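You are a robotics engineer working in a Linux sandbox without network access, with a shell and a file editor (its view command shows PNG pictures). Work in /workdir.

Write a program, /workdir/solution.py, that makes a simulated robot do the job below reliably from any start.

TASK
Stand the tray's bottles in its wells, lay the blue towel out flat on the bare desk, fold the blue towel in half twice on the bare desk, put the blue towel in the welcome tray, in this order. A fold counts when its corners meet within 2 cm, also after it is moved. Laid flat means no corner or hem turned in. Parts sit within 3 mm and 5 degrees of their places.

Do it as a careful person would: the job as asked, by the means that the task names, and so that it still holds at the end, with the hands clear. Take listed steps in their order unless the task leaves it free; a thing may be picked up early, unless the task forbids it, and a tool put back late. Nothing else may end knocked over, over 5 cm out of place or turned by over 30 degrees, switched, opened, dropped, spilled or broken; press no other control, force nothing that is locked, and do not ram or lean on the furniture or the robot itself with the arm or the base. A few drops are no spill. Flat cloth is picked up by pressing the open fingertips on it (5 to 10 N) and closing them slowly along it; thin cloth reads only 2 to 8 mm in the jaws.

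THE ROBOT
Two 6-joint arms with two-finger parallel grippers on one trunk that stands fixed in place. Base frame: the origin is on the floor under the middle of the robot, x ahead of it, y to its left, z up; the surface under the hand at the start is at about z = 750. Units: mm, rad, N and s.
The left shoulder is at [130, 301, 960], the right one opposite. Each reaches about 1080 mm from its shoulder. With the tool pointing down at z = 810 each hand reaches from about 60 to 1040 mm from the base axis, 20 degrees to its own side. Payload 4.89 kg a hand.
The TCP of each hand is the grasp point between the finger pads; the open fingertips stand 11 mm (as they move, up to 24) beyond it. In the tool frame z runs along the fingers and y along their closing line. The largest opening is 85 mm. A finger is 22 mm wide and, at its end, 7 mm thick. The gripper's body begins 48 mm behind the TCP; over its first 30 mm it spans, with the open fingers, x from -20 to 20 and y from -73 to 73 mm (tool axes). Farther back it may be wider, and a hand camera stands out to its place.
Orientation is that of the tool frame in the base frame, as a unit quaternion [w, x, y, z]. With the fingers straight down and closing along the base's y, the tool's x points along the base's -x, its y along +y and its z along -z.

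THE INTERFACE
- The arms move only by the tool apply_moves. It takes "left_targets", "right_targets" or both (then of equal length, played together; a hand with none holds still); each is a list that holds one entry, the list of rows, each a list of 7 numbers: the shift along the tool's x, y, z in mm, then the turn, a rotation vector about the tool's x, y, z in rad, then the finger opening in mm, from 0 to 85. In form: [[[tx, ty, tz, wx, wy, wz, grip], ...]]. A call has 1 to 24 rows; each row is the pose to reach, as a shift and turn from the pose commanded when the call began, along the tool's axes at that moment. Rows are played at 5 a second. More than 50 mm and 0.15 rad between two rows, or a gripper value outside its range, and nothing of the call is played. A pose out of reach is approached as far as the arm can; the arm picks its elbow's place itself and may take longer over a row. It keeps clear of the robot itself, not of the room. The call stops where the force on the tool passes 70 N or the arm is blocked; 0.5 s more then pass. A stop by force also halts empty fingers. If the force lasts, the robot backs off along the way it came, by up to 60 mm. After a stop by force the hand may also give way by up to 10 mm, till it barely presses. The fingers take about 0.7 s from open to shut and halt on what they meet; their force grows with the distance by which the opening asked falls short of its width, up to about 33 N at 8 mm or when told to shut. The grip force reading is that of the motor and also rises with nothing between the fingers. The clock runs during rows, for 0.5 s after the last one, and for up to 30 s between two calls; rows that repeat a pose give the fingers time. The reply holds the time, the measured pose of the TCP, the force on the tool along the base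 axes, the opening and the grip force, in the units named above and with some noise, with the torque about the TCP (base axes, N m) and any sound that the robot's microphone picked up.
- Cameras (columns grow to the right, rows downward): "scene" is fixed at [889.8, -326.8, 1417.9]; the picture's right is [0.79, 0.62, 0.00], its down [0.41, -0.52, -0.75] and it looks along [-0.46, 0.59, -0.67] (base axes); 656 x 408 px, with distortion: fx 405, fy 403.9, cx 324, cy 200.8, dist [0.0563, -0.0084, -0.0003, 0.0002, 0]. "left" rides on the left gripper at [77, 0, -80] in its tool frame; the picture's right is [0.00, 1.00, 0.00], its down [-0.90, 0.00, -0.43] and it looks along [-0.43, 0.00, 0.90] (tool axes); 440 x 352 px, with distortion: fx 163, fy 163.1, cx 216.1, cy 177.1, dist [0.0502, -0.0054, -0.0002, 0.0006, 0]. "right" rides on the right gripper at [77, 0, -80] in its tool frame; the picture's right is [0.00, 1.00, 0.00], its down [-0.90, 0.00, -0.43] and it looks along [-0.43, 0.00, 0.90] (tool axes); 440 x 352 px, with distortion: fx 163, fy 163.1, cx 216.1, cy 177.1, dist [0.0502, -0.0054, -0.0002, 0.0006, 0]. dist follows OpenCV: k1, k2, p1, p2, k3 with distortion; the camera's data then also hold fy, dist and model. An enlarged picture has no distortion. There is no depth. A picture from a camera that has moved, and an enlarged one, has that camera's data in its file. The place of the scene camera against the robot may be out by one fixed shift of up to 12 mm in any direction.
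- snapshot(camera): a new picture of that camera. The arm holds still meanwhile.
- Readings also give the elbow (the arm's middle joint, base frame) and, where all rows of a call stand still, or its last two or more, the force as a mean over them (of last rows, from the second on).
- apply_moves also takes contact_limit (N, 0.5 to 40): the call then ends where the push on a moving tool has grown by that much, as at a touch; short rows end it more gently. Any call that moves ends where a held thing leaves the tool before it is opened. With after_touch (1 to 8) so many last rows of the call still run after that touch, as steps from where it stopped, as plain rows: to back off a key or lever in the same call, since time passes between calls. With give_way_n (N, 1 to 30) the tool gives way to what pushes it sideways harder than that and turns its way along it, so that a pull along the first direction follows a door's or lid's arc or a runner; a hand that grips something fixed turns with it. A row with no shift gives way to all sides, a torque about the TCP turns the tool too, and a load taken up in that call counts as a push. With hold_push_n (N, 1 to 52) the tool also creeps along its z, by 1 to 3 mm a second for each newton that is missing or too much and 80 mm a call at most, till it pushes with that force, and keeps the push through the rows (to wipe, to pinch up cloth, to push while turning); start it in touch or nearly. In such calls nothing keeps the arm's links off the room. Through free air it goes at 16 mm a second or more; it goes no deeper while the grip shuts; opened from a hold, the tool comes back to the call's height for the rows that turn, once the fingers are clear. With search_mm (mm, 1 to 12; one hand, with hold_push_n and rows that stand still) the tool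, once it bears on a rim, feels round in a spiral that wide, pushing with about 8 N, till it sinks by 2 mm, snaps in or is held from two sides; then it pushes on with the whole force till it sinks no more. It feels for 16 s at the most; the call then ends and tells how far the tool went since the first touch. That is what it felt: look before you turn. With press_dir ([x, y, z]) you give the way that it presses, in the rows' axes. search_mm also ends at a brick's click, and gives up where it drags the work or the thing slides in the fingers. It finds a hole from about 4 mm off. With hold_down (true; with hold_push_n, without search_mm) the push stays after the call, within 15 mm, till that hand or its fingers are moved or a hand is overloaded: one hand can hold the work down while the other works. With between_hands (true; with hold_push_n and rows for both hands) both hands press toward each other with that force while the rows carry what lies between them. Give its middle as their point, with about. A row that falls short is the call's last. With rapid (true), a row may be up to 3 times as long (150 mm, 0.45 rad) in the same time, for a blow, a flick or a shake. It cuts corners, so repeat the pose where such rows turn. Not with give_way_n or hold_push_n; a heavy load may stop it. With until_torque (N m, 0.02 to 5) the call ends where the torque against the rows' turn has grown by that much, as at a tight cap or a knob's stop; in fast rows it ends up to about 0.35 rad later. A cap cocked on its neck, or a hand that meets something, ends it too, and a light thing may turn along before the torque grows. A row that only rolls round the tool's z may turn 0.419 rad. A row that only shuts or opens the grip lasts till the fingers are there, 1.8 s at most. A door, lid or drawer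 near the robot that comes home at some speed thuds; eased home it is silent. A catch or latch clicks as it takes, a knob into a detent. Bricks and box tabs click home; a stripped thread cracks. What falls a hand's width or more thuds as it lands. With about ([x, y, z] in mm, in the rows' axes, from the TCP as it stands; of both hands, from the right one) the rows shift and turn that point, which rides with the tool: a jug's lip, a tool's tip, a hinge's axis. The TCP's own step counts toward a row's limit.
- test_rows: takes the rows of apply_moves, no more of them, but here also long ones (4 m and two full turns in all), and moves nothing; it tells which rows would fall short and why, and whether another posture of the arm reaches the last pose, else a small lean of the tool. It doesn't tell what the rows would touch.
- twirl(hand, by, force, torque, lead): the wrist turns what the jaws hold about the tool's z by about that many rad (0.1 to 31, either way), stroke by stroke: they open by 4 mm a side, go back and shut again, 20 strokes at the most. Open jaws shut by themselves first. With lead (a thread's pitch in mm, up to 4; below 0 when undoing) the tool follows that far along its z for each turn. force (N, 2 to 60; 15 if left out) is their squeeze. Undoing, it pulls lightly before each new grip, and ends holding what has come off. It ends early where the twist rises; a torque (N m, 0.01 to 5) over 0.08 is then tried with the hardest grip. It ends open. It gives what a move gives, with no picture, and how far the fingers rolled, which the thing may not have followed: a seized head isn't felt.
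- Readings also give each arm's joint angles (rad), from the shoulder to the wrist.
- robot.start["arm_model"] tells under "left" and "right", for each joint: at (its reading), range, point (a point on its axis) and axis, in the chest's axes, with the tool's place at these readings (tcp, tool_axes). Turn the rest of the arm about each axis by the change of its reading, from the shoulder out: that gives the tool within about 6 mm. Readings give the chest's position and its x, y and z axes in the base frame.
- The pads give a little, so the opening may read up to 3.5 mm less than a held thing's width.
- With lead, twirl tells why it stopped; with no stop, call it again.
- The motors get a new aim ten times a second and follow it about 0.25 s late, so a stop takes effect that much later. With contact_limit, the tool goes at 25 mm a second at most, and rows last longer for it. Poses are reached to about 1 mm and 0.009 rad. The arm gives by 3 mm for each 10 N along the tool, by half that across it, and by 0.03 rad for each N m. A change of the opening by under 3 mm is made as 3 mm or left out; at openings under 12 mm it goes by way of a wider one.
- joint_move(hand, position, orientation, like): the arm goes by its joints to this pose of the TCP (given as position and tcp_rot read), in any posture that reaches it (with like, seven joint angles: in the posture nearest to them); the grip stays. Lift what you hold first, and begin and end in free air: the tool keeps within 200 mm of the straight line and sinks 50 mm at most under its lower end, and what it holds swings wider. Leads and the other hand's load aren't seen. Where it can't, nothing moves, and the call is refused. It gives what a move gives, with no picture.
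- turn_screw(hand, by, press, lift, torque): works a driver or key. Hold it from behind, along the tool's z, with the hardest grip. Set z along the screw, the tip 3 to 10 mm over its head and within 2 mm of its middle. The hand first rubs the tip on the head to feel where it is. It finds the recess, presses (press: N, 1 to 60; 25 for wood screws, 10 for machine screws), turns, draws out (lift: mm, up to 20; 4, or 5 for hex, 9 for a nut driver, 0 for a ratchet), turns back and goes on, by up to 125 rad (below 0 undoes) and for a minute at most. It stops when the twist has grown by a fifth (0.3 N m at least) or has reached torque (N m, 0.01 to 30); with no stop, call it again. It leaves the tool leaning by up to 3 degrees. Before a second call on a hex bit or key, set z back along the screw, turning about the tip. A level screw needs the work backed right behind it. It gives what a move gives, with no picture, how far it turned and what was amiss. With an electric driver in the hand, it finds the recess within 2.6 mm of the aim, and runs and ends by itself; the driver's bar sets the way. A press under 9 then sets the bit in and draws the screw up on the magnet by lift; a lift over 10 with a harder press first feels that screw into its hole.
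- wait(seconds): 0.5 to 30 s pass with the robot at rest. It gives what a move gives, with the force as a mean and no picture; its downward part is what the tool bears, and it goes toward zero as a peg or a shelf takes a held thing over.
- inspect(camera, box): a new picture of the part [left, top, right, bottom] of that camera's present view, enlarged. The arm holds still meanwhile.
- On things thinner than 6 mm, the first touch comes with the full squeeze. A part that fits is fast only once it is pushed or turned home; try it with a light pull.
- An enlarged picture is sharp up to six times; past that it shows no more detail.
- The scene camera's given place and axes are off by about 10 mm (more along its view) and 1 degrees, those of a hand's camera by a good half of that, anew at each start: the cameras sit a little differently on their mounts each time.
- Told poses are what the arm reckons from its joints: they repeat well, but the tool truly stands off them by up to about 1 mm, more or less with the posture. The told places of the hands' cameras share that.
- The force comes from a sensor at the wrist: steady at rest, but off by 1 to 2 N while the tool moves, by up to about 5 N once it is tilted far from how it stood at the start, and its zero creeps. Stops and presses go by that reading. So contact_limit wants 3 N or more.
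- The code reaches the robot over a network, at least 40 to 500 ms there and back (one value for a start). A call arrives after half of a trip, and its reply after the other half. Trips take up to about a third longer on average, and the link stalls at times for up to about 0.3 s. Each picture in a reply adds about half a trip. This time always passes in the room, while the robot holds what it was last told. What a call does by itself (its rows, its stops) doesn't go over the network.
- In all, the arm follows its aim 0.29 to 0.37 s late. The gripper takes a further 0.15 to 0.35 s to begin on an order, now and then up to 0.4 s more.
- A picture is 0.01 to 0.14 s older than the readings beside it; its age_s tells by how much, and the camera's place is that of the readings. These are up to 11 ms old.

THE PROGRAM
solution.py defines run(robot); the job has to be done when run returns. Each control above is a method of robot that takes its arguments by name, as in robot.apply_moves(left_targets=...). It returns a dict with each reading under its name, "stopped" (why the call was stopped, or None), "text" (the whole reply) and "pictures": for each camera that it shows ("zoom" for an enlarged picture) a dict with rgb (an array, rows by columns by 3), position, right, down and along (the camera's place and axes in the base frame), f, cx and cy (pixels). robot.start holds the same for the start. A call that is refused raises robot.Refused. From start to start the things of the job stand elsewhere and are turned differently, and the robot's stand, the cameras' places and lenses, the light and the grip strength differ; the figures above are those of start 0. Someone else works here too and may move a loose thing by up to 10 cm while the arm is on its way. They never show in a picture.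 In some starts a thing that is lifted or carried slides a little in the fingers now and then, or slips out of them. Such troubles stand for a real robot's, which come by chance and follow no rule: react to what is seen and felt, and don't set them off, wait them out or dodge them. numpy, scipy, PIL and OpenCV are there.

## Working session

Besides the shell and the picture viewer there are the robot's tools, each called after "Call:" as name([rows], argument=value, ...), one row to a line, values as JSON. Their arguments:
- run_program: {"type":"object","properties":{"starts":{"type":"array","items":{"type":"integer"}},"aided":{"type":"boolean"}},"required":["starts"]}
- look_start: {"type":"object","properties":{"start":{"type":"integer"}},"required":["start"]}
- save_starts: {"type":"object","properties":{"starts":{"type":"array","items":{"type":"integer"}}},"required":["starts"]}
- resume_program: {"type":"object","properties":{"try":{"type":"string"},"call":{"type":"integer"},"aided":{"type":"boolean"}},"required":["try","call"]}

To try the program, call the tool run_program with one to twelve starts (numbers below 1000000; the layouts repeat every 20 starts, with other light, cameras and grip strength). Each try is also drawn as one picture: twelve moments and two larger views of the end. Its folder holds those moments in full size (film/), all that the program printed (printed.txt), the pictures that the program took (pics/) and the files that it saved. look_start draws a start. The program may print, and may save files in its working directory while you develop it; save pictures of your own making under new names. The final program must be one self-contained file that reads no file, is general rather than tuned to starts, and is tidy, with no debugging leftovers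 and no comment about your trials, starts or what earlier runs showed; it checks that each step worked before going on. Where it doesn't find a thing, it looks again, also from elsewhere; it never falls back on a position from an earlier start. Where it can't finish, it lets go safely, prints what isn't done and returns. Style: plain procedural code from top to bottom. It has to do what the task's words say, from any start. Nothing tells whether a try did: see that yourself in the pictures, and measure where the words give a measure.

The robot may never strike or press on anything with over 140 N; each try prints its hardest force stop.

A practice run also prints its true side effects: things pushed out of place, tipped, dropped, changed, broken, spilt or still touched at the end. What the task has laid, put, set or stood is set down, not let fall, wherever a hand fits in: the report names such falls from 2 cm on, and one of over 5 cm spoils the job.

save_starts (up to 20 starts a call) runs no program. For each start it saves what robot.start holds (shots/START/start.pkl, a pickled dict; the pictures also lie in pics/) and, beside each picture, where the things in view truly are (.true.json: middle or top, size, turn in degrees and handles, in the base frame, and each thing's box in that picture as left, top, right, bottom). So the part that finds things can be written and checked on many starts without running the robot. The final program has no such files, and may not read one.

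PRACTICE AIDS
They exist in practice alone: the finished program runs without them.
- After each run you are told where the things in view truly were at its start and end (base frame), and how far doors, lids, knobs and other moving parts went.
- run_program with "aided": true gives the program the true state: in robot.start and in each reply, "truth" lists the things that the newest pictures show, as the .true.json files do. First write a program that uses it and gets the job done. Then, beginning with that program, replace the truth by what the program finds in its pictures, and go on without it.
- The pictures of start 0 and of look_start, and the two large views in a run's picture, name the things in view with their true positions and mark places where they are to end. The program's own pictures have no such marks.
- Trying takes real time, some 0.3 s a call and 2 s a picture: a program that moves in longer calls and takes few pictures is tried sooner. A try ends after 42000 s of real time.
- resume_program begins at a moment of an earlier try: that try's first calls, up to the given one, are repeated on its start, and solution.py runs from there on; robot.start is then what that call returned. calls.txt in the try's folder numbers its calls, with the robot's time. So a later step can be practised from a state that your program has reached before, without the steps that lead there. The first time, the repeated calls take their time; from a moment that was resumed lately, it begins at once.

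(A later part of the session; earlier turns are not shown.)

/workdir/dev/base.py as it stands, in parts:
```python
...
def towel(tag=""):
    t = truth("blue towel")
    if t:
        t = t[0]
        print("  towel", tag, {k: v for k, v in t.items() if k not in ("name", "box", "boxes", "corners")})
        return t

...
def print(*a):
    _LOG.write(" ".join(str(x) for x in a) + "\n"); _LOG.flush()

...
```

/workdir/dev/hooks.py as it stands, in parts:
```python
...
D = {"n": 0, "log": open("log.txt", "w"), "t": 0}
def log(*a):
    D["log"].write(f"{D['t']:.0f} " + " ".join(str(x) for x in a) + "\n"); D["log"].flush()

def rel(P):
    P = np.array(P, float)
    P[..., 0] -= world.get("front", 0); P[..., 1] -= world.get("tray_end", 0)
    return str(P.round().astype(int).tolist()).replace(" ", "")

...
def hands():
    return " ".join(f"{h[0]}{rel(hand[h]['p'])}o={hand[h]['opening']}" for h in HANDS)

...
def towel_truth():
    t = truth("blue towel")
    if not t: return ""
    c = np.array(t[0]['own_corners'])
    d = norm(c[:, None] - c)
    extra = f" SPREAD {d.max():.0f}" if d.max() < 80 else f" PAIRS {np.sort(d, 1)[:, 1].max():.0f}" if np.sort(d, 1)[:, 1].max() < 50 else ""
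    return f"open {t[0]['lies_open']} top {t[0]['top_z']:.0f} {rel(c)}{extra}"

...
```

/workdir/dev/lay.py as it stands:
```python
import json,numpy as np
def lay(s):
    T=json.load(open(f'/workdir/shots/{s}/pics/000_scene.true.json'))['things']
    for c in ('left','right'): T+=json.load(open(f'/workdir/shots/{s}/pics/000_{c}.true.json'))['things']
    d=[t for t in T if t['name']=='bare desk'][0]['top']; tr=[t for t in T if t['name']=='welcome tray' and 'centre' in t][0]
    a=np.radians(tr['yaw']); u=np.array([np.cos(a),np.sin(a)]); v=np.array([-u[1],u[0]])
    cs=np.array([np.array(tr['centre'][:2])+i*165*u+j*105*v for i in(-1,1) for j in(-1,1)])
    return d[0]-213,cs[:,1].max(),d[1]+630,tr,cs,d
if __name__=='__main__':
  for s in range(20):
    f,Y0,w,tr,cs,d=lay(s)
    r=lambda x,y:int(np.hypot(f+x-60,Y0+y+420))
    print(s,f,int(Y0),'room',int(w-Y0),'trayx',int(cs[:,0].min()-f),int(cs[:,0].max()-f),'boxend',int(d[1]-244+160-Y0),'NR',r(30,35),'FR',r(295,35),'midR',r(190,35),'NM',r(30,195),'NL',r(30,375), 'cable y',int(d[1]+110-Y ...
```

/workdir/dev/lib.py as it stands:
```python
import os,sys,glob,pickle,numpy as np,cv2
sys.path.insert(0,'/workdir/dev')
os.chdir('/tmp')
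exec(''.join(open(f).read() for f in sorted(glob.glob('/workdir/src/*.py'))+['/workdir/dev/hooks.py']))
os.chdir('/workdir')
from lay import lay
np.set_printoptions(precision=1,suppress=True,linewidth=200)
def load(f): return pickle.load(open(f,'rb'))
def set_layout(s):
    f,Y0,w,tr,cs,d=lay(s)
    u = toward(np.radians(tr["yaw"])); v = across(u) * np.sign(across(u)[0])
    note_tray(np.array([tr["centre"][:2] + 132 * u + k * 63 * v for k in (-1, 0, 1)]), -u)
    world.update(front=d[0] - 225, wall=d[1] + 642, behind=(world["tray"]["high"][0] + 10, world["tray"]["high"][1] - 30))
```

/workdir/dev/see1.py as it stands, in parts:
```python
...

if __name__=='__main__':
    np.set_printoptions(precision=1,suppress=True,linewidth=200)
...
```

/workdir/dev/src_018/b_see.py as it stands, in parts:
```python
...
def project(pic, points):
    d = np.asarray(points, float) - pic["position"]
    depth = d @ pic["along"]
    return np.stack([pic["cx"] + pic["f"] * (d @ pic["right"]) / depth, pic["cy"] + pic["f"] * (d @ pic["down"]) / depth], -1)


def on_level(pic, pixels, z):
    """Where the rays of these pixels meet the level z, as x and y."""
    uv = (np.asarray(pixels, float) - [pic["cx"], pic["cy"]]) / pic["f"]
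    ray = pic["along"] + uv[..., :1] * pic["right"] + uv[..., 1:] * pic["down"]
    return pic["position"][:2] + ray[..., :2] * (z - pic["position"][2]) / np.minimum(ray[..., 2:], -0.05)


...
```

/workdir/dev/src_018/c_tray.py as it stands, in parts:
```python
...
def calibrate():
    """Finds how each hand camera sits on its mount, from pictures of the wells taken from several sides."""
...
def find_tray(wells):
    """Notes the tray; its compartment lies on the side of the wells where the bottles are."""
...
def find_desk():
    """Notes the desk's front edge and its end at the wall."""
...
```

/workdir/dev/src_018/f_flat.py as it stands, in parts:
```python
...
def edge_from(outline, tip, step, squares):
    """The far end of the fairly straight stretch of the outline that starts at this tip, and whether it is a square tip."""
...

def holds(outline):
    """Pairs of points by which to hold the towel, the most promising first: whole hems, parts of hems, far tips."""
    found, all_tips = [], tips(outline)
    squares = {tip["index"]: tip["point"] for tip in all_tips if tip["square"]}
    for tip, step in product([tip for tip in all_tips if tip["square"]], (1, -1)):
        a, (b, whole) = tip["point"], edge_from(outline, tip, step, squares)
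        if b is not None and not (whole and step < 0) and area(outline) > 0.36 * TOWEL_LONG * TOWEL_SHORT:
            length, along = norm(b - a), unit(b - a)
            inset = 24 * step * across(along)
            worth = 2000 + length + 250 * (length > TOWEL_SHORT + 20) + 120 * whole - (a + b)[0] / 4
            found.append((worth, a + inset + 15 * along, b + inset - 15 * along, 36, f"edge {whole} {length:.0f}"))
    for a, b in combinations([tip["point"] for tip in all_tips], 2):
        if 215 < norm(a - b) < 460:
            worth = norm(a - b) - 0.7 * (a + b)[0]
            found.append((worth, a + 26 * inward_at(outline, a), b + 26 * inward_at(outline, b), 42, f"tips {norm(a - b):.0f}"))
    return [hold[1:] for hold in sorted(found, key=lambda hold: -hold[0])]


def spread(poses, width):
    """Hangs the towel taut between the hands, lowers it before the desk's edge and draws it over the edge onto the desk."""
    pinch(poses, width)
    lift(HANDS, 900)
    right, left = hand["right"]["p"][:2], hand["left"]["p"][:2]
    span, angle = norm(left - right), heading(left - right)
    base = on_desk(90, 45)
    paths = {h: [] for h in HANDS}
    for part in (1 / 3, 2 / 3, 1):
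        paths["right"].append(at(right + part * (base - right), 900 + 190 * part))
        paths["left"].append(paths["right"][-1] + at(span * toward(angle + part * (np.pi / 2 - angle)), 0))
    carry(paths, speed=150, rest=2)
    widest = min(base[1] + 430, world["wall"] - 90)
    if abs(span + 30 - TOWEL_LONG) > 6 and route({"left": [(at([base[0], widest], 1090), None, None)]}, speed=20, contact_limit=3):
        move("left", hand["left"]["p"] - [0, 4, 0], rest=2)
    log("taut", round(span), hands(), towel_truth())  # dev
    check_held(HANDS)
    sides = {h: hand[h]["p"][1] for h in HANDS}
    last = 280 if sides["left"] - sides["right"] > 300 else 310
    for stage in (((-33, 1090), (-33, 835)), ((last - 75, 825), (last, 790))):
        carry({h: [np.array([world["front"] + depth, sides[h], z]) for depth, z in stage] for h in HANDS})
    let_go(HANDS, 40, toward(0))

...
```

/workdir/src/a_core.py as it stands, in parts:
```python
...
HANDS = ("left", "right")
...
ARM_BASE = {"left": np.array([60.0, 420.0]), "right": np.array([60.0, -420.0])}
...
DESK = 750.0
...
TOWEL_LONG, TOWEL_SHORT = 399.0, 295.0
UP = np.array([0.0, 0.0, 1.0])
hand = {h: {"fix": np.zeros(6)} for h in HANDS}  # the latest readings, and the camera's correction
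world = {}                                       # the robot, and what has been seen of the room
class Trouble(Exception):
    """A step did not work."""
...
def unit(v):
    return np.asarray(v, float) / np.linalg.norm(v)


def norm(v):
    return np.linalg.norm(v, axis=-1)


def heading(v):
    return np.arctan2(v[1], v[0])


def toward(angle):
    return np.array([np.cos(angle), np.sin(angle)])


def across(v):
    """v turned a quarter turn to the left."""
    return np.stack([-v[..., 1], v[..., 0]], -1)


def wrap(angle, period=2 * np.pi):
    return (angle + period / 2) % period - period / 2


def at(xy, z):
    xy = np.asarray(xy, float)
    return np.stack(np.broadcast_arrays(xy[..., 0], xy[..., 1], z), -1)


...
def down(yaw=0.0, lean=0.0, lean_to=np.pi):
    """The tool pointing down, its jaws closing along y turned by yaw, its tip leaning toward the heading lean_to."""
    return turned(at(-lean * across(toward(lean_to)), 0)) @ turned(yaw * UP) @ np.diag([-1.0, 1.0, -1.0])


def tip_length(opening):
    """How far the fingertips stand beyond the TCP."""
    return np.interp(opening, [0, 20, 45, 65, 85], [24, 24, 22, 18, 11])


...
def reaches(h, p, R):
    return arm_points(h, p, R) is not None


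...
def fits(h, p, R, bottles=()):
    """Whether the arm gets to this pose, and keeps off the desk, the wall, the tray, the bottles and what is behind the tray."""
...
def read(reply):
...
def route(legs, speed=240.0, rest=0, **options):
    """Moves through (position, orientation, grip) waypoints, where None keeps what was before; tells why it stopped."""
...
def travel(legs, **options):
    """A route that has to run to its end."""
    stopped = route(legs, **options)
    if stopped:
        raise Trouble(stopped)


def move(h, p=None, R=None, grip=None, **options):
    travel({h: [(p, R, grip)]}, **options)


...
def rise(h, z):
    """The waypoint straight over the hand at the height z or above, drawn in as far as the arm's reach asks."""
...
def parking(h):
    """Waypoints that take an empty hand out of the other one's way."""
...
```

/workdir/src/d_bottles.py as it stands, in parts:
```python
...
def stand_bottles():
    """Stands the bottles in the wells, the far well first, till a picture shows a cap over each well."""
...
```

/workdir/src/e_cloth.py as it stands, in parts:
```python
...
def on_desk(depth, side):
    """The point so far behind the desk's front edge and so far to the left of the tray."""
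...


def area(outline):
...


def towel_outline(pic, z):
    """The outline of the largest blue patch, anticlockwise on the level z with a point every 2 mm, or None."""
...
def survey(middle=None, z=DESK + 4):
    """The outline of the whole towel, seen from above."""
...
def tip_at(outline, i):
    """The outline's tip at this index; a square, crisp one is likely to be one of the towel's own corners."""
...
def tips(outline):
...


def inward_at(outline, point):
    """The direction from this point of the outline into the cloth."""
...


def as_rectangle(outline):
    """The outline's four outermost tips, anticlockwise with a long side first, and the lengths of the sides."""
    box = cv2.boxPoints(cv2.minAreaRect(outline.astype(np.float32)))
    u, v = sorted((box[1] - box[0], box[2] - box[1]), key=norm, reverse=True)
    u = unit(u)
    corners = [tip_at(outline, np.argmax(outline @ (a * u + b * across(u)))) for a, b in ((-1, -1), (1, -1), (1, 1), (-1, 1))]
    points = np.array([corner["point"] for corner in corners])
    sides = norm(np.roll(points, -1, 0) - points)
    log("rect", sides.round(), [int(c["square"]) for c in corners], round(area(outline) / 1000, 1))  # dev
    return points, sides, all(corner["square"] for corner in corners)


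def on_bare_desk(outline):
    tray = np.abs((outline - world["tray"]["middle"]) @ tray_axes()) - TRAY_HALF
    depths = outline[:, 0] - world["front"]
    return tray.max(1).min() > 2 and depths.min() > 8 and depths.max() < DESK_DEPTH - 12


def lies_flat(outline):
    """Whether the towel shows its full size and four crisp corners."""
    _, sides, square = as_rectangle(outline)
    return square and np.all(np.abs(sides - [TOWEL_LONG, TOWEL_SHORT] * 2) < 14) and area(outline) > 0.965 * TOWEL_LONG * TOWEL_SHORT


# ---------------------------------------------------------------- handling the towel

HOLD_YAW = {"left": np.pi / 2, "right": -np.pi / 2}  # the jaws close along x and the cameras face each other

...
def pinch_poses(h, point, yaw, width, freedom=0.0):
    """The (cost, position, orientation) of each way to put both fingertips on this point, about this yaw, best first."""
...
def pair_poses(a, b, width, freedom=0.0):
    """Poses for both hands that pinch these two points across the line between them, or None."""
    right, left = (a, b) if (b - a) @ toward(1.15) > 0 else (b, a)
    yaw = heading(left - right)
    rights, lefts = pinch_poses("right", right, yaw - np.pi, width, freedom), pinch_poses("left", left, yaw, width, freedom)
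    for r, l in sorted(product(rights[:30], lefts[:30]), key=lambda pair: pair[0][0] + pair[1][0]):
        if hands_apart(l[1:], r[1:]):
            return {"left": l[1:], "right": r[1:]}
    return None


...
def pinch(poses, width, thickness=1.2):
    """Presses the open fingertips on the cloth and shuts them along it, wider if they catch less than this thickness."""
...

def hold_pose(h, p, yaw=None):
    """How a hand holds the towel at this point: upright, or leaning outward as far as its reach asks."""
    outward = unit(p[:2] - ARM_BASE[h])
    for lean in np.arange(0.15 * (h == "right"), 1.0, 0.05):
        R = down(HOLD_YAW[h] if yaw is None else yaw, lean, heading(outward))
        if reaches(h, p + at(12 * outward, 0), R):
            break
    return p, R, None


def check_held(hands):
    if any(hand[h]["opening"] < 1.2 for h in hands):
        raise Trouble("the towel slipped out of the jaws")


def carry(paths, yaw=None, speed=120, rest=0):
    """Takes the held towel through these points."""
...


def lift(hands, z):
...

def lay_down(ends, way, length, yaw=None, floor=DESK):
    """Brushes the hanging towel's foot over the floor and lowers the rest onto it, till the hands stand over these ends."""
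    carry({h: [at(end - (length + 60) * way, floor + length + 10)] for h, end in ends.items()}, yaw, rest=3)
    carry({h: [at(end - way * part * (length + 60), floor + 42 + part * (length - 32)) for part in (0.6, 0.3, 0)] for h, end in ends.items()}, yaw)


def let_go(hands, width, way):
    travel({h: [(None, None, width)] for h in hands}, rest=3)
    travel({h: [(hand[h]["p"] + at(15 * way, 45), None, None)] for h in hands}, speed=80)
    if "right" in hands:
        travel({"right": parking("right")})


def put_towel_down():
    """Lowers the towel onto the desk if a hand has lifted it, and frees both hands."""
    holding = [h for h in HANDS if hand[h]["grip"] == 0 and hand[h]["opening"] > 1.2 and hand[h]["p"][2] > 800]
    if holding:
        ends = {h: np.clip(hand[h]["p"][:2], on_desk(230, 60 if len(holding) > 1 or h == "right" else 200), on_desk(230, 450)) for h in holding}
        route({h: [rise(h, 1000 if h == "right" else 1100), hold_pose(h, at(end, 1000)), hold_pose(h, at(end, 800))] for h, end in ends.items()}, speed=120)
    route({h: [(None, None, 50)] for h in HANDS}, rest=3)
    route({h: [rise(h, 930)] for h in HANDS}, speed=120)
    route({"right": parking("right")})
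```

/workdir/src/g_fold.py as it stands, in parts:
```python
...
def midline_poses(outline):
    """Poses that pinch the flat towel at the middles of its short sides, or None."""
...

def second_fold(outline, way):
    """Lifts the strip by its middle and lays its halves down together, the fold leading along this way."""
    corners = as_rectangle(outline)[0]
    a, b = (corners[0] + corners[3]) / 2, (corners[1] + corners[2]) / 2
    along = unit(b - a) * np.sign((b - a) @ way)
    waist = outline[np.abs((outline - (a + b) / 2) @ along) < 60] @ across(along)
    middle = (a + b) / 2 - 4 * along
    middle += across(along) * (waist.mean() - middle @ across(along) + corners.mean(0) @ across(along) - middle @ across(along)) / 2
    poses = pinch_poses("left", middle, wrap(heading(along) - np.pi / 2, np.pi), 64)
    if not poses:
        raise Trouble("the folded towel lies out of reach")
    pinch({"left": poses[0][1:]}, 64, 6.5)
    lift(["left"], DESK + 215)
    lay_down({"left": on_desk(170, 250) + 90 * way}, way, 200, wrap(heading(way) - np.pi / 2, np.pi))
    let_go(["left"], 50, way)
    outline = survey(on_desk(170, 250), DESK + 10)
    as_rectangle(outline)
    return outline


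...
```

```bash
cd /workdir; python3 - <<'E'
def sub(f,a,b):
    s=open(f).read(); assert s.count(a)==1,(f,a,s.count(a)); open(f,'w').write(s.replace(a,b))
def between(f,a,b,new):
    s=open(f).read(); i=s.index(a); j=s.index(b,i) if b else len(s); open(f,'w').write(s[:i]+new+s[j:])
f='src/e_cloth.py'
between(f,'def as_rectangle','def on_bare_desk','''def as_rectangle(outline):
    """The outline's four outermost tips, anticlockwise with a long side first, and the lengths of the sides."""
    box = cv2.boxPoints(cv2.minAreaRect(outline.astype(np.float32)))
    u, v = sorted((box[1] - box[0], box[2] - box[1]), key=norm, reverse=True)
    u = unit(u)
    corners = np.array([tip_at(outline, np.argmax(outline @ (a * u + b * across(u))))["point"] for a, b in ((-1, -1), (1, -1), (1, 1), (-1, 1))])
    return corners, norm(np.roll(corners, -1, 0) - corners)


''')
between(f,'def lies_flat','# ----','''def lies_flat(outline):
    """Whether the towel shows its full size and has no corner missing."""
    corners, sides = as_rectangle(outline)
    beyond = max(-cv2.pointPolygonTest(corners.astype(np.float32), tuple(point), True) for point in outline)
    log("flat?", sides.round(), round(beyond), round(area(outline) / TOWEL_LONG / TOWEL_SHORT, 3))  # dev
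    return np.abs(sides - [TOWEL_LONG, TOWEL_SHORT] * 2).max() < 15 and beyond < 20 and area(outline) > 0.96 * TOWEL_LONG * TOWEL_SHORT


''')
sub(f,'''    yaw = heading(left - right)
''','''    yaw = heading(left - right)
    if abs(yaw - 1.5) > 0.8:
        return None
''')
between(f,'def hold_pose','def check_held','''def fingertips(h):
    return hand[h]["p"] + tip_length(0) * hand[h]["R"][:, 2]


def hold_pose(h, tip, yaw=None):
    """How a hand holds the towel with its fingertips at this point: upright, or leaning outward as far as its reach asks."""
    outward = unit(tip[:2] - ARM_BASE[h])
    for lean in np.arange(0.15 * (h == "right"), 1.3, 0.05):
        R = down(HOLD_YAW[h] if yaw is None else yaw, lean, heading(outward))
        p = tip - tip_length(0) * R[:, 2]
        if reaches(h, p + at(6 * outward, 0), R):
            break
    return p, R, None


def deepest(limit, side, z):
    """How far behind the desk's front edge, up to this limit, the right hand can hold the towel."""
    depths = np.arange(limit, limit - 60, -5)
    return next((depth for depth in depths if fits("right", *hold_pose("right", at(on_desk(depth, side), z))[:2])), depths[-1])


''')
between(f,'def lay_down','def let_go','''def lay_down(ends, way, hang, drag=60, yaw=None, floor=DESK):
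    """Brushes the hanging towel's foot over the floor and lowers the rest onto it, till the fingertips are at these ends."""
    paths = {h: np.linspace(at(end - (hang + drag) * way, floor + hang + 12), at(end, floor + 15), 5) for h, end in ends.items()}
    carry({h: [path[0] + 15 * UP, path[0]] for h, path in paths.items()}, yaw, rest=3)
    carry({h: path[1:] for h, path in paths.items()}, yaw)


''')
between(f,'def put_towel_down',None,'''def put_towel_down():
    """Lowers the towel onto the desk if a hand has lifted it, and frees both hands."""
    holding = [h for h in HANDS if hand[h]["grip"] == 0 and hand[h]["opening"] > 1.2 and hand[h]["p"][2] > 800]
    if holding:
        ends = {h: np.clip(fingertips(h)[:2], on_desk(220, 50 if len(holding) > 1 or h == "right" else 200), on_desk(220, 450)) for h in holding}
        route({h: [rise(h, 1000 if h == "right" else 1100), hold_pose(h, at(end, 1000)), hold_pose(h, at(end, 780))] for h, end in ends.items()}, speed=120)
    route({h: [(None, None, 50)] for h in HANDS}, rest=3)
    route({h: [rise(h, 930)] for h in HANDS}, speed=120)
    route({"right": parking("right")})
''')
f='src/f_flat.py'
between(f,'def holds',None,'''def holds(outline):
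    """Pairs of points by which to hold the towel, the most promising first, and whether they are the ends of a long hem."""
    found, all_tips = [], tips(outline)
    squares = {tip["index"]: tip["point"] for tip in all_tips if tip["square"]}
    for tip, step in product([tip for tip in all_tips if tip["square"]], (1, -1)):
        a, (b, whole) = tip["point"], edge_from(outline, tip, step, squares)
        if b is not None and not (whole and step < 0) and area(outline) > 0.36 * TOWEL_LONG * TOWEL_SHORT:
            length, along = norm(b - a), unit(b - a)
            inset = 24 * step * across(along)
            worth = 2000 + length + 250 * (length > TOWEL_SHORT + 20) + 120 * whole - (a + b)[0] / 2
            found.append((worth, a + inset + 15 * along, b + inset - 15 * along, 36, whole and length > TOWEL_LONG - 25))
    for a, b in combinations([tip["point"] for tip in all_tips], 2):
        if 200 < norm(a - b) < 460:
            worth = norm(a - b) - 0.7 * (a + b)[0]
            found.append((worth, a + 26 * inward_at(outline, a), b + 26 * inward_at(outline, b), 42, False))
    return [hold[1:] for hold in sorted(found, key=lambda hold: -hold[0])]


def hang_taut():
    """Lifts the pinched towel clear of the desk and draws it taut between the hands."""
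    lift(HANDS, 900)
    right, left = fingertips("right")[:2], fingertips("left")[:2]
    span, angle = norm(left - right), heading(left - right)
    base = on_desk(90, 42)
    paths = {h: [] for h in HANDS}
    for part in (1 / 3, 2 / 3, 1):
        paths["right"].append(at(right + part * (base - right), 876 + 190 * part))
        paths["left"].append(paths["right"][-1] + at(span * toward(angle + part * (np.pi / 2 - angle)), 0))
    carry(paths, speed=150, rest=2)
    room = min(base[1] + 430, world["wall"] - 90) - hand["left"]["p"][1]
    if abs(span + 30 - TOWEL_LONG) > 6 and route({"left": [(hand["left"]["p"] + [0, room, 0], None, None)]}, speed=20, contact_limit=3):
        move("left", hand["left"]["p"] - [0, 4, 0], rest=2)
    log("taut", round(span), hands(), towel_truth())  # dev
    check_held(HANDS)


def draw_over_edge():
    """Lowers the hanging towel before the desk's edge and draws it onto the desk, which brings its free corners to the front."""
    sides = {h: fingertips(h)[1] - world["tray_end"] for h in HANDS}
    last = deepest(285, sides["right"], 770)
    for stage in (((-33, 1066), (-33, 810)), ((last - 75, 800), (last, 770))):
        carry({h: [at(on_desk(depth, sides[h]), z) for depth, z in stage] for h in HANDS})
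    let_go(HANDS, 40, toward(0))


def lay_toward_robot():
    """Lays the towel down that hangs from a long hem, that hem nearest."""
    sides = {h: fingertips(h)[1] - world["tray_end"] for h in HANDS}
    hang, last = TOWEL_SHORT - 40, 68
    drag = deepest(380, sides["right"], DESK + hang + 20) - last - hang
    lay_down({h: on_desk(last, sides[h]) for h in HANDS}, toward(np.pi), hang, drag)
    let_go(HANDS, 40, toward(np.pi))


def pinch_near(outline, point):
    """Pinches the towel's border with the left hand, as near to this point as the hand gets."""
    for tip in sorted(outline[::4], key=lambda p: norm(p - point)):
        inward = inward_at(outline, tip)
        poses = pinch_poses("left", tip + 28 * inward, wrap(heading(inward) - np.pi / 2 - 0.5, np.pi) + 0.5, 44, 0.8)
        if poses:
            return pinch({"left": poses[0][1:]}, 44)
    raise Trouble("the towel lies out of reach")


def bring_within_reach(outline, a, b):
    """Drags one of these two points of the towel to where its hand can pinch it."""
    right, left = sorted((a, b), key=lambda point: point @ toward(1.15))
    point, end = right, on_desk(140, 55)
    if norm(point - end) < 45:
        point, end = left, on_desk(110, 55 + min(norm(a - b), 380))
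    log("drag", rel([point, end]))  # dev
    pinch_near(outline, point + 26 * unit(point - outline.mean(0)))
    start = fingertips("left")[:2]
    travel({"left": [(at(start, 815), None, None), (at(end, 815), None, None), (at(end, 795), None, None)]}, speed=100)
    let_go(["left"], 50, unit(end - start))


def draw_out(outline):
    """Hangs the towel from its farthest tip and lays it down in a line along the desk."""
    log("draw out")  # dev
    pinch_near(outline, outline[np.argmax(norm(outline - outline.mean(0)))])
    lift(["left"], 1000)
    carry({"left": [at(fingertips("left"), 1200), at(on_desk(150, 70), 1200)]}, 0, rest=3)
    carry({"left": [at(on_desk(150, 70), 1110), at(on_desk(150, 220), 1010), at(on_desk(150, 430), 775)]}, 0)
    let_go(["left"], 50, toward(np.pi / 2))


def lay_out_flat():
    """Spreads the towel again and again till it lies flat, its long sides along the desk; gives the first fold's poses."""
    best, stalls, drags = 0, 0, 0
    for _ in range(20):
        outline = survey()
        if lies_flat(outline) and on_bare_desk(outline):
            poses = midline_poses(outline)
            if poses:
                return poses
        stalls = 0 if area(outline) > 1.03 * best else stalls + (drags == 0)
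        best = max(best, area(outline))
        try:
            choices = holds(outline)[max(stalls - 3, 0):]
            for a, b, width, hem in choices[:1 + 2 * drags]:
                poses = pair_poses(a, b, width, 1.3)
                if poses:
                    log("spread", hem, rel([a, b]), "stalls", stalls)  # dev
                    pinch(poses, width)
                    hang_taut()
                    lay_toward_robot() if hem and stalls % 3 != 2 else draw_over_edge()
                    drags = 0
                    break
            else:
                if choices and drags < 3 and stalls < 6:
                    drags += 1
                    bring_within_reach(outline, *choices[0][:2])
                else:
                    best, drags = 0, 0
                    draw_out(outline)
        except Trouble as trouble:
            log("trouble", trouble, hands())  # dev
            put_towel_down()
            best = 0
    raise Trouble("the towel does not lie flat")
''')
f='src/g_fold.py'
between(f,'    bias = ','def second_fold','''    return pair_poses(a + 18 * along, b - 18 * along, 36) if abs(along[1]) > 0.9 else None


def first_fold(poses):
    """Lifts the towel by its midline, so that its halves hang together, and lays them down to one side."""
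    pinch(poses, 36)
    span = norm(fingertips("left")[:2] - fingertips("right")[:2])
    lift(HANDS, DESK + 170)
    end = on_desk(75, 45)
    lay_down({"right": end, "left": end + [0, span]}, toward(np.pi), 133)
    let_go(HANDS, 36, toward(np.pi))
    return survey()


''')
E
cat > dev/r_strip.py <<'E'

def run(robot):
    world["robot"] = robot
    read(robot.start)
    for h in HANDS:
        hand[h]["grip"] = 85
    try:
        travel({"left": parking("left")})
        find_tray(calibrate())
        travel({"right": parking("right")})
        find_desk()
        travel({"left": parking("left")})
        stand_bottles()
        travel({"right": parking("right")})
        log("=== flat", D["n"] - 1)
        poses = lay_out_flat()
        log("=== fold1", D["n"] - 1)
        outline = first_fold(poses)
        log("=== fold2", D["n"] - 1, as_rectangle(outline)[1].round())
    except Trouble as trouble:
        print("trouble", trouble)
        log("trouble", trouble, hands())
    log("end")
E
dev/mk.sh src/*.py dev/hooks.py dev/r_strip.py
cat > dev/lg.sh <<'E'
#!/bin/bash
# dev/lg.sh run [from-marker]
cd /workdir; for d in runs/$1_*; do echo "## $d"; sed -n "/${2:-=== flat}/,\$p" $d/log.txt | grep -v " still \| pinch " | cut -c1-${3:-170}; done
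E
chmod +x dev/lg.sh
```

```text
built
```

Call:
run_program(starts=[6,0,17,11], aided=true)

```text
start 6: the program ran to its end; ended at 468 s after 213 calls; force stops 0; side effects: none; picture: runs/019_start6/film.png
truly, at the start (base frame, mm): welcome tray middle [629.0, 148.0, 764.0], turned -84.0 degrees; mouthwash bottle middle [598.0, 250.0, 798.0], turned -84.0 degrees; mouthwash bottle middle [650.0, 183.0, 798.0], turned -84.0 degrees; mouthwash bottle middle [618.0, 107.0, 798.0], turned -84.0 degrees; blue towel middle [717.0, 511.0, 771.0], its own corners [[723.0, 557.0, 753.0], [794.0, 447.0, 753.0], [730.0, 392.0, 758.0], [614.0, 594.0, 754.0]], 29% lying open; bare desk top [715.0, 344.0, 750.0], turned -90.0 degrees; welcome tray top [625.0, 180.0, 756.0], turned -84.0 degrees
truly, at the end (base frame, mm): welcome tray middle [628.0, 148.0, 764.0], turned -84.0 degrees; mouthwash bottle middle [578.0, 10.0, 798.0], turned -77.0 degrees; mouthwash bottle middle [642.0, 17.0, 798.0], turned -77.0 degrees; mouthwash bottle middle [705.0, 24.0, 798.0], turned -91.0 degrees; blue towel middle [629.0, 547.0, 756.0], its own corners [[693.0, 744.0, 758.0], [699.0, 349.0, 756.0], [690.0, 349.0, 753.0], [687.0, 746.0, 753.0]], 49% lying open; bare desk top [715.0, 344.0, 750.0], turned -90.0 degrees; welcome tray top [625.0, 181.0, 756.0], turned -84.0 degrees

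start 0: the program ran to its end; ended at 536 s after 254 calls; force stops 0; side effects: none; picture: runs/019_start0/film.png
truly, at the start (base frame, mm): welcome tray middle [592.0, 103.0, 764.0], turned -86.0 degrees; mouthwash bottle middle [565.0, 206.0, 798.0], turned -86.0 degrees; mouthwash bottle middle [615.0, 138.0, 798.0], turned -86.0 degrees; mouthwash bottle middle [580.0, 63.0, 798.0], turned -86.0 degrees; blue towel middle [641.0, 472.0, 771.0], its own corners [[656.0, 516.0, 753.0], [717.0, 399.0, 753.0], [638.0, 362.0, 753.0], [549.0, 562.0, 753.0]], 29% lying open; bare desk top [665.0, 294.0, 750.0], turned -90.0 degrees; welcome tray top [590.0, 136.0, 756.0], turned -86.0 degrees; white box middle [863.0, 50.0, 825.0], turned -93.0 degrees
truly, at the end (base frame, mm): welcome tray middle [592.0, 103.0, 764.0], turned -86.0 degrees; mouthwash bottle middle [539.0, -33.0, 798.0], turned -80.0 degrees; mouthwash bottle middle [602.0, -29.0, 798.0], turned -81.0 degrees; mouthwash bottle middle [665.0, -23.0, 798.0], turned -94.0 degrees; blue towel middle [709.0, 552.0, 764.0], its own corners [[794.0, 602.0, 753.0], [586.0, 363.0, 755.0], [757.0, 426.0, 754.0], [714.0, 623.0, 792.0]], 34% lying open; bare desk top [665.0, 294.0, 750.0], turned -90.0 degrees; welcome tray top [590.0, 136.0, 756.0], turned -86.0 degrees
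trouble the towel does not lie flat

start 17: the program ran to its end; ended at 617 s after 260 calls; force stops 0; side effects: none; picture: runs/019_start17/film.png
truly, at the start (base frame, mm): welcome tray middle [580.0, 159.0, 764.0], turned 94.0 degrees; mouthwash bottle middle [607.0, 55.0, 798.0], turned 94.0 degrees; mouthwash bottle middle [557.0, 124.0, 798.0], turned 94.0 degrees; mouthwash bottle middle [592.0, 199.0, 798.0], turned 94.0 degrees; blue towel middle [618.0, 460.0, 771.0], its own corners [[625.0, 508.0, 753.0], [696.0, 398.0, 753.0], [622.0, 340.0, 755.0], [516.0, 547.0, 753.0]], 29% lying open; bare desk top [665.0, 294.0, 750.0], turned -90.0 degrees; welcome tray top [582.0, 126.0, 756.0], turned 94.0 degrees; white box middle [863.0, 50.0, 825.0], turned -93.0 degrees
truly, at the end (base frame, mm): welcome tray middle [580.0, 158.0, 764.0], turned 94.0 degrees; mouthwash bottle middle [506.0, 285.0, 798.0], turned 162.0 degrees; mouthwash bottle middle [570.0, 290.0, 798.0], turned 100.0 degrees; mouthwash bottle middle [634.0, 294.0, 798.0], turned 84.0 degrees; blue towel middle [601.0, 444.0, 762.0], its own corners [[755.0, 358.0, 753.0], [547.0, 325.0, 753.0], [469.0, 374.0, 763.0], [748.0, 601.0, 753.0]], 46% lying open; bare desk top [665.0, 294.0, 750.0], turned -90.0 degrees; welcome tray top [582.0, 125.0, 756.0], turned 94.0 degrees; thick USB cable middle [970.0, 266.0, 759.0]
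trouble the towel does not lie flat

start 11: the program ran to its end; ended at 327 s after 140 calls; force stops 0; side effects: none; picture: runs/019_start11/film.png
truly, at the start (base frame, mm): welcome tray middle [497.0, -68.0, 764.0], turned -94.0 degrees; mouthwash bottle middle [484.0, 38.0, 798.0], turned -94.0 degrees; mouthwash bottle middle [524.0, -37.0, 798.0], turned -94.0 degrees; mouthwash bottle middle [479.0, -106.0, 798.0], turned -94.0 degrees; blue towel middle [510.0, 312.0, 770.0], its own corners [[518.0, 358.0, 753.0], [584.0, 251.0, 754.0], [512.0, 190.0, 762.0], [403.0, 392.0, 753.0]], 31% lying open; bare desk top [565.0, 144.0, 750.0], turned -90.0 degrees; welcome tray top [499.0, -35.0, 756.0], turned -94.0 degrees; white box middle [762.0, -100.0, 825.0], turned -93.0 degrees; thick USB cable middle [870.0, 116.0, 759.0]
truly, at the end (base frame, mm): welcome tray middle [497.0, -68.0, 764.0], turned -94.0 degrees; mouthwash bottle middle [424.0, -196.0, 798.0], turned -102.0 degrees; mouthwash bottle middle [488.0, -201.0, 798.0], turned -86.0 degrees; mouthwash bottle middle [551.0, -205.0, 798.0], turned -99.0 degrees; blue towel middle [479.0, 323.0, 757.0], its own corners [[538.0, 523.0, 755.0], [534.0, 127.0, 753.0], [544.0, 124.0, 758.0], [547.0, 520.0, 758.0]], 49% lying open; bare desk top [565.0, 144.0, 750.0], turned -90.0 degrees; welcome tray top [499.0, -35.0, 756.0], turned -94.0 degrees
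```

```bash
/workdir/dev/lg.sh 019
```

```text
## runs/019_start0
155 === flat 83
158 survey 33 open 0.29 top 827 [[215,243,753],[276,126,753],[197,89,753],[108,289,753]]
158 flat? [125. 210. 169. 176.] 38 0.28
158 spread False [[198,117],[123,300]] stalls 0
203 taut 198 l[90,354,1089]o=6.1 r[88,38,1089]o=4.0 open 0.17 top 1087 [[114,265,811],[108,18,983],[77,24,1064],[84,399,1048]]
224 survey 68 open 0.58 top 797 [[33,263,753],[221,7,758],[256,25,789],[292,404,764]]
224 flat? [337.  84. 361. 302.] 18 0.58
224 drag [[58,248],[140,55]]
255 survey 46 open 0.39 top 793 [[108,27,771],[226,5,759],[262,24,791],[112,297,753]]
255 flat? [269. 129. 280. 165.] 53 0.395
255 spread False [[135,281],[127,85]] stalls 0
296 taut 204 l[90,251,1090]o=4.0 r[88,38,1090]o=8.0 open 0.16 top 1082 [[73,-20,1069],[64,36,787],[159,213,753],[81,260,1056]]
317 survey 96 open 0.84 top 782 [[340,-19,758],[13,-17,770],[-23,246,703],[339,272,756]]
317 flat? [332. 298. 349. 280.] 21 0.819
317 drag [[8,231],[140,55]]
344 survey 65 open 0.56 top 788 [[338,-19,758],[7,-18,766],[72,50,764],[334,274,757]]
344 flat? [335. 300. 413.  79.] 23 0.549
344 spread False [[23,8],[318,259]] stalls 0
382 trouble a hand fell short l[280,312,938]o=3.5 r[33,14,933]o=6.1
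394 survey 39 open 0.34 top 799 [[353,329,753],[145,90,755],[316,153,754],[273,350,792]]
394 flat? [367.  92. 323.  78.] 91 0.33
394 spread False [[158,114],[319,409]] stalls 0
397 trouble a hand fell short l[241,242,1045]o=42.4 r[-79,-166,987]o=41.9
404 survey 39 open 0.34 top 799 [[353,329,753],[145,90,755],[316,153,754],[273,350,792]]
404 flat? [367.  89. 325.  77.] 92 0.33
404 spread False [[158,114],[319,409]] stalls 0
406 trouble a hand fell short l[241,241,1045]o=41.9 r[-80,-166,983]o=41.9
414 survey 39 open 0.34 top 799 [[353,329,753],[145,90,755],[316,153,754],[273,350,792]]
414 flat? [369.  89. 322.  79.] 92 0.33
414 spread False [[158,114],[319,409]] stalls 0
416 trouble a hand fell short l[240,241,1045]o=42.4 r[-80,-166,979]o=42.4
424 survey 39 open 0.34 top 799 [[353,329,753],[145,90,755],[316,153,754],[273,350,792]]
424 flat? [367.  90. 324.  78.] 91 0.33
424 spread False [[157,114],[319,409]] stalls 0
426 trouble a hand fell short l[240,241,1045]o=41.9 r[-80,-167,976]o=41.9
433 survey 39 open 0.34 top 799 [[353,329,753],[145,90,755],[316,153,754],[273,350,792]]
433 flat? [368.  88. 326.  77.] 91 0.33
433 spread False [[158,114],[319,409]] stalls 0
435 trouble a hand fell short l[240,241,1045]o=42.4 r[-81,-167,972]o=41.9
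442 survey 39 open 0.34 top 799 [[353,329,753],[145,90,755],[316,153,754],[273,350,792]]
442 flat? [369.  87. 325.  77.] 92 0.33
442 spread False [[158,114],[318,409]] stalls 0
445 trouble a hand fell short l[240,241,1045]o=41.6 r[-81,-167,969]o=41.9
452 survey 39 open 0.34 top 799 [[353,329,753],[145,90,755],[316,153,754],[273,350,792]]
452 flat? [369.  88. 324.  78.] 92 0.33
452 spread False [[157,114],[319,409]] stalls 0
455 trouble a hand fell short l[240,241,1045]o=41.9 r[-81,-168,966]o=42.4
461 survey 39 open 0.34 top 799 [[353,329,753],[145,90,755],[316,153,754],[273,350,792]]
461 flat? [367.  90. 324.  78.] 91 0.33
461 spread False [[157,114],[318,409]] stalls 0
464 trouble a hand fell short l[240,241,1045]o=41.9 r[-81,-167,963]o=41.9
471 survey 39 open 0.34 top 799 [[353,329,753],[145,90,755],[316,153,754],[273,350,792]]
471 flat? [369.  88. 324.  77.] 92 0.33
471 spread False [[158,114],[319,409]] stalls 0
474 trouble a hand fell short l[240,241,1045]o=41.9 r[-82,-167,960]o=41.9
480 survey 39 open 0.34 top 799 [[353,329,753],[145,90,755],[316,153,754],[273,350,792]]
480 flat? [367.  90. 324.  78.] 92 0.33
480 spread False [[157,114],[319,409]] stalls 0
483 trouble a hand fell short l[240,240,1046]o=41.6 r[-82,-167,957]o=42.4
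490 survey 39 open 0.34 top 799 [[353,329,753],[145,90,755],[316,153,754],[273,350,792]]
490 flat? [368.  89. 323.  78.] 92 0.33
490 spread False [[157,114],[319,409]] stalls 0
492 trouble a hand fell short l[239,241,1045]o=42.4 r[-82,-168,955]o=42.9
499 survey 39 open 0.34 top 799 [[353,329,753],[145,90,755],[316,153,754],[273,350,792]]
499 flat? [367.  90. 325.  78.] 91 0.33
499 spread False [[158,114],[319,409]] stalls 0
502 trouble a hand fell short l[240,240,1046]o=41.6 r[-82,-168,952]o=41.6
508 survey 39 open 0.34 top 799 [[353,329,753],[145,90,755],[316,153,754],[273,350,792]]
508 flat? [368.  88. 325.  78.] 92 0.33
508 spread False [[157,114],[319,409]] stalls 0
511 trouble a hand fell short l[240,241,1045]o=41.9 r[-83,-168,950]o=42.4
518 survey 39 open 0.34 top 799 [[353,329,753],[145,90,755],[316,153,754],[273,350,792]]
518 flat? [368.  89. 324.  78.] 92 0.33
518 spread False [[158,114],[319,409]] stalls 0
521 trouble a hand fell short l[240,242,1045]o=41.9 r[-83,-168,946]o=42.4
528 survey 39 open 0.34 top 799 [[353,329,753],[145,90,755],[316,153,754],[273,350,792]]
528 flat? [368.  89. 324.  79.] 92 0.33
528 spread False [[157,114],[319,409]] stalls 0
531 trouble a hand fell short l[240,241,1045]o=41.9 r[-83,-168,944]o=42.4
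536 trouble the towel does not lie flat l[239,241,1045]o=49.9 r[-88,-177,944]o=85.1
536 end
## runs/019_start11
144 === flat 82
146 survey 32 open 0.31 top 820 [[178,257,753],[244,150,754],[172,89,762],[63,291,753]]
146 flat? [186. 165. 202. 145.] 39 0.269
146 spread False [[158,131],[66,311]] stalls 0
195 taut 203 l[91,359,1090]o=6.8 r[88,40,1091]o=6.0 open 0.13 top 1082 [[88,392,801],[140,24,837],[65,19,1068],[73,362,1058]]
215 survey 112 open 0.96 top 770 [[30,400,753],[65,5,753],[347,30,767],[324,407,753]]
215 flat? [394. 288. 386. 294.] 14 0.95
215 spread True [[53,386],[87,24]] stalls 0
250 taut 365 l[90,408,1090]o=4.8 r[89,37,1090]o=5.2 open 0.12 top 1082 [[88,423,1062],[85,30,1049],[105,25,815],[100,415,813]]
271 survey 116 open 1.0 top 758 [[35,421,753],[26,32,753],[323,22,753],[324,421,753]]
271 flat? [399. 290. 393. 295.] 6 0.985
271 === fold1 123
327 survey 58 open 0.49 top 782 [[198,422,755],[194,26,753],[204,23,758],[207,419,758]] PAIRS 12
327 === fold2 140 [413. 138. 404. 141.]
327 end
## runs/019_start17
170 === flat 97
173 survey 34 open 0.29 top 822 [[184,179,753],[255,69,753],[181,11,755],[75,218,753]]
173 flat? [194. 141. 189. 162.] 36 0.29
173 spread False [[181,38],[91,228]] stalls 0
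217 taut 209 l[90,340,1090]o=6.4 r[87,36,1089]o=3.6 open 0.19 top 1108 [[102,216,834],[115,51,1004],[81,11,1068],[81,340,1045]]
237 survey 58 open 0.49 top 807 [[55,207,753],[220,44,766],[259,10,781],[290,377,780]]
237 flat? [298. 120. 301. 303.] 22 0.496
237 drag [[81,195],[140,55]]
266 survey 47 open 0.39 top 804 [[111,14,753],[227,24,764],[274,4,773],[110,303,766]]
266 flat? [277. 109. 290. 170.] 80 0.399
266 spread False [[130,35],[124,283]] stalls 0
302 taut 256 l[90,305,1090]o=4.0 r[87,34,1089]o=6.0 open 0.24 top 1083 [[86,32,1048],[177,8,756],[166,302,754],[89,326,1067]]
323 survey 93 open 0.83 top 762 [[326,31,753],[-14,0,695],[-13,296,666],[301,324,762]]
323 flat? [333. 295. 310. 294.] 2 0.786
323 drag [[7,30],[140,55]]
349 survey 87 open 0.77 top 789 [[322,30,754],[121,-4,753],[-22,200,676],[286,325,762]]
349 flat? [245. 299. 298. 260.] 55 0.736
349 drag [[20,240],[140,55]]
376 survey 52 open 0.46 top 794 [[314,29,753],[106,-4,753],[28,45,763],[307,272,753]]
376 flat? [272. 258. 351.  97.] 16 0.439
376 spread False [[53,32],[283,259]] stalls 0
381 trouble a hand fell short l[278,255,870]o=42.4 r[48,-89,874]o=42.4
392 survey 52 open 0.46 top 794 [[314,29,753],[106,-4,753],[28,45,763],[307,272,753]]
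392 flat? [273. 258. 352.  96.] 16 0.439
392 spread False [[54,31],[283,259]] stalls 0
397 trouble a hand fell short l[278,256,869]o=42.4 r[49,-88,876]o=42.4
408 survey 52 open 0.46 top 794 [[314,29,753],[106,-4,753],[28,45,763],[307,272,753]]
408 flat? [272. 258. 350.  98.] 16 0.439
408 spread False [[53,32],[283,259]] stalls 0
413 trouble a hand fell short l[277,256,869]o=42.4 r[47,-89,873]o=41.6
424 survey 52 open 0.46 top 794 [[314,29,753],[106,-4,753],[28,45,763],[307,272,753]]
424 flat? [271. 258. 350.  98.] 16 0.439
424 spread False [[54,32],[283,259]] stalls 0
430 trouble a hand fell short l[276,254,870]o=42.0 r[46,-88,876]o=42.4
441 survey 52 open 0.46 top 794 [[314,29,753],[106,-4,753],[28,45,763],[307,272,753]]
441 flat? [272. 258. 351.  98.] 16 0.439
441 spread False [[53,32],[283,259]] stalls 0
446 trouble a hand fell short l[278,255,870]o=42.0 r[51,-89,877]o=41.6
457 survey 52 open 0.46 top 794 [[314,29,753],[106,-4,753],[28,45,763],[307,272,753]]
457 flat? [272. 258. 351.  98.] 16 0.439
457 spread False [[53,31],[284,259]] stalls 0
462 trouble a hand fell short l[278,255,869]o=42.0 r[49,-90,873]o=42.0
473 survey 52 open 0.46 top 794 [[314,29,753],[106,-4,753],[28,45,763],[307,272,753]]
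473 flat? [273. 258. 352.  96.] 16 0.439
473 spread False [[52,32],[283,259]] stalls 0
478 trouble a hand fell short l[277,255,870]o=42.0 r[46,-90,876]o=42.0
490 survey 52 open 0.46 top 794 [[314,29,753],[106,-4,753],[28,45,763],[307,272,753]]
490 flat? [271. 258. 351.  98.] 16 0.44
490 spread False [[53,31],[284,259]] stalls 0
495 trouble a hand fell short l[277,256,870]o=41.6 r[47,-88,875]o=42.0
506 survey 52 open 0.46 top 794 [[314,29,753],[106,-4,753],[28,45,763],[307,272,753]]
506 flat? [271. 258. 350.  98.] 16 0.439
506 spread False [[53,31],[283,259]] stalls 0
511 trouble a hand fell short l[277,255,870]o=41.6 r[48,-89,873]o=42.4
522 survey 52 open 0.46 top 794 [[314,29,753],[106,-4,753],[28,45,763],[307,272,753]]
522 flat? [271. 258. 351.  98.] 16 0.439
522 spread False [[53,32],[283,259]] stalls 0
527 trouble a hand fell short l[278,256,870]o=42.4 r[50,-88,874]o=42.4
538 survey 52 open 0.46 top 794 [[314,29,753],[106,-4,753],[28,45,763],[307,272,753]]
538 flat? [270. 259. 350.  98.] 16 0.439
538 spread False [[54,32],[283,259]] stalls 0
543 trouble a hand fell short l[277,255,870]o=42.4 r[48,-86,874]o=42.4
554 survey 52 open 0.46 top 794 [[314,29,753],[106,-4,753],[28,45,763],[307,272,753]]
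554 flat? [273. 258. 351.  96.] 16 0.439
554 spread False [[52,32],[283,259]] stalls 0
559 trouble a hand fell short l[278,255,869]o=41.6 r[50,-90,874]o=41.6
570 survey 52 open 0.46 top 794 [[314,29,753],[106,-4,753],[28,45,763],[307,272,753]]
570 flat? [271. 259. 350.  98.] 17 0.44
570 spread False [[53,31],[283,259]] stalls 0
576 trouble a hand fell short l[276,255,869]o=42.0 r[51,-89,874]o=42.4
587 survey 52 open 0.46 top 794 [[314,29,753],[106,-4,753],[28,45,763],[307,272,753]]
587 flat? [271. 259. 350.  98.] 17 0.439
587 spread False [[53,31],[283,259]] stalls 0
592 trouble a hand fell short l[277,255,870]o=42.4 r[47,-89,872]o=42.4
603 survey 52 open 0.46 top 794 [[314,29,753],[106,-4,753],[28,45,763],[307,272,753]]
603 flat? [271. 258. 351.  98.] 16 0.439
603 spread False [[53,31],[283,259]] stalls 0
608 trouble a hand fell short l[277,255,870]o=42.4 r[46,-89,874]o=42.4
617 trouble the towel does not lie flat l[277,255,930]o=50.4 r[18,-810,1041]o=85.2
617 end
## runs/019_start6
145 === flat 85
147 survey 33 open 0.29 top 824 [[232,234,753],[303,124,753],[239,69,758],[123,271,754]]
147 flat? [213. 119. 171. 167.] 42 0.282
147 drag [[236,95],[140,55]]
171 survey 42 open 0.37 top 824 [[233,215,753],[228,34,756],[117,17,753],[123,275,754]]
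171 flat? [248. 148. 272.  94.] 54 0.358
171 spread False [[123,45],[142,286]] stalls 0
208 taut 250 l[90,341,1090]o=4.4 r[83,35,1088]o=4.4 open 0.1 top 1080 [[98,383,798],[138,25,836],[84,11,1065],[89,399,1056]]
228 survey 106 open 0.92 top 774 [[11,382,753],[68,-10,753],[266,30,761],[305,405,753]]
228 flat? [393. 240. 373. 292.] 15 0.899
228 spread True [[39,368],[90,9]] stalls 0
254 taut 370 l[90,412,1090]o=4.4 r[84,35,1088]o=4.1 open 0.11 top 1083 [[83,428,1051],[84,34,1046],[90,24,818],[79,421,813]]
273 survey 104 open 0.91 top 780 [[61,429,753],[53,33,753],[321,26,753],[322,424,753]]
273 flat? [411. 257. 393. 265.] 8 0.88
273 drag [[295,42],[140,55]]
298 survey 86 open 0.76 top 792 [[43,420,753],[36,24,753],[170,31,770],[332,358,753]]
298 flat? [359. 292. 393. 172.] 20 0.733
298 spread True [[68,402],[61,39]] stalls 1
332 taut 362 l[90,408,1090]o=4.4 r[85,35,1088]o=4.4 open 0.09 top 1081 [[84,424,1051],[85,31,1046],[76,26,817],[96,419,811]]
352 survey 103 open 0.9 top 781 [[56,424,753],[61,30,753],[321,25,753],[319,421,753]]
352 flat? [414. 256. 392. 264.] 5 0.875
352 drag [[294,40],[140,55]]
379 survey 87 open 0.77 top 785 [[41,415,753],[37,19,754],[160,21,768],[331,358,753]]
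379 flat? [365. 292. 393. 174.] 19 0.741
379 spread True [[66,398],[61,34]] stalls 2
406 taut 370 l[89,412,1090]o=4.4 r[85,35,1087]o=3.7 open 0.1 top 1078 [[82,427,1054],[83,31,1045],[51,34,814],[84,424,812]]
426 survey 115 open 1.0 top 759 [[330,425,753],[324,31,753],[31,33,759],[34,429,753]]
426 flat? [393. 292. 394. 290.] 5 0.979
426 === fold1 196
468 survey 58 open 0.49 top 779 [[202,421,758],[208,26,756],[199,26,753],[196,423,753]] PAIRS 9
468 === fold2 213 [404. 145. 400. 143.]
468 end
```

```bash
cd /workdir; cat > dev/sv.py <<'E'
# top-down rectified views of survey pictures with outline, tips and true corners
import sys
exec(open('/workdir/dev/lib.py').read())
def rect(f,res=1.6):
    pic,tr,hd,w=load(f); world.update(w)
    X,Y=np.meshgrid(np.arange(440,-60,-res),np.arange(540,-110,-res),indexing='ij')
    G=at(np.stack([X+w['front'],Y+w['tray_end']],-1),DESK+6)
    uv=project(pic,G).astype(np.float32)
    im=cv2.remap(pic['rgb'],uv[...,0],uv[...,1],cv2.INTER_LINEAR)[...,::-1].copy()
    im=np.clip(im.astype(float)*1.5,0,255).astype(np.uint8)
    px=lambda p:(int((540-(p[1]-w['tray_end']))/res),int((440-(p[0]-w['front']))/res))
    o=towel_outline(pic,DESK+4)
    if o is not None:
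        for t in tips(o): cv2.circle(im,px(t['point']),4,(0,255,0) if t['square'] else (0,160,255),1)
    for t in tr or []:
        if 'own_corners' in t:
            for i,c in enumerate(t['own_corners']): cv2.putText(im,str(i),px(on_level(pic,project(pic,np.array(c)),DESK+6)),0,0.45,(0,0,255),1)
    cv2.putText(im,f.split('/')[-2].replace('start','')+'/'+f.split('/')[-1][:3],(2,12),0,0.45,(0,255,255),1)
    return im
if __name__=='__main__':
    out,cols=sys.argv[1],int(sys.argv[2]); ims=[rect(f) for f in sys.argv[3:]]
    while len(ims)%cols: ims.append(ims[0]*0)
    cv2.imwrite(out,np.vstack([np.hstack(ims[i:i+cols]) for i in range(0,len(ims),cols)]))
E
cat > dev/surveys.py <<'E'
import sys,glob,pickle
for d in sys.argv[2:]:
    n=0
    for f in sorted(glob.glob(d+'/*_l.pkl')):
        pic,tr,hd,w=pickle.load(open(f,'rb'))
        if 'wall' in w and hd['left']['p'][2]>1060 and n<int(sys.argv[1]): print(f); n+=1
E
python3 dev/sv.py view/s19.png 4 $(python3 dev/surveys.py 4 runs/019_start0 runs/019_start17 runs/019_start6)
```

```text
(no output)
```

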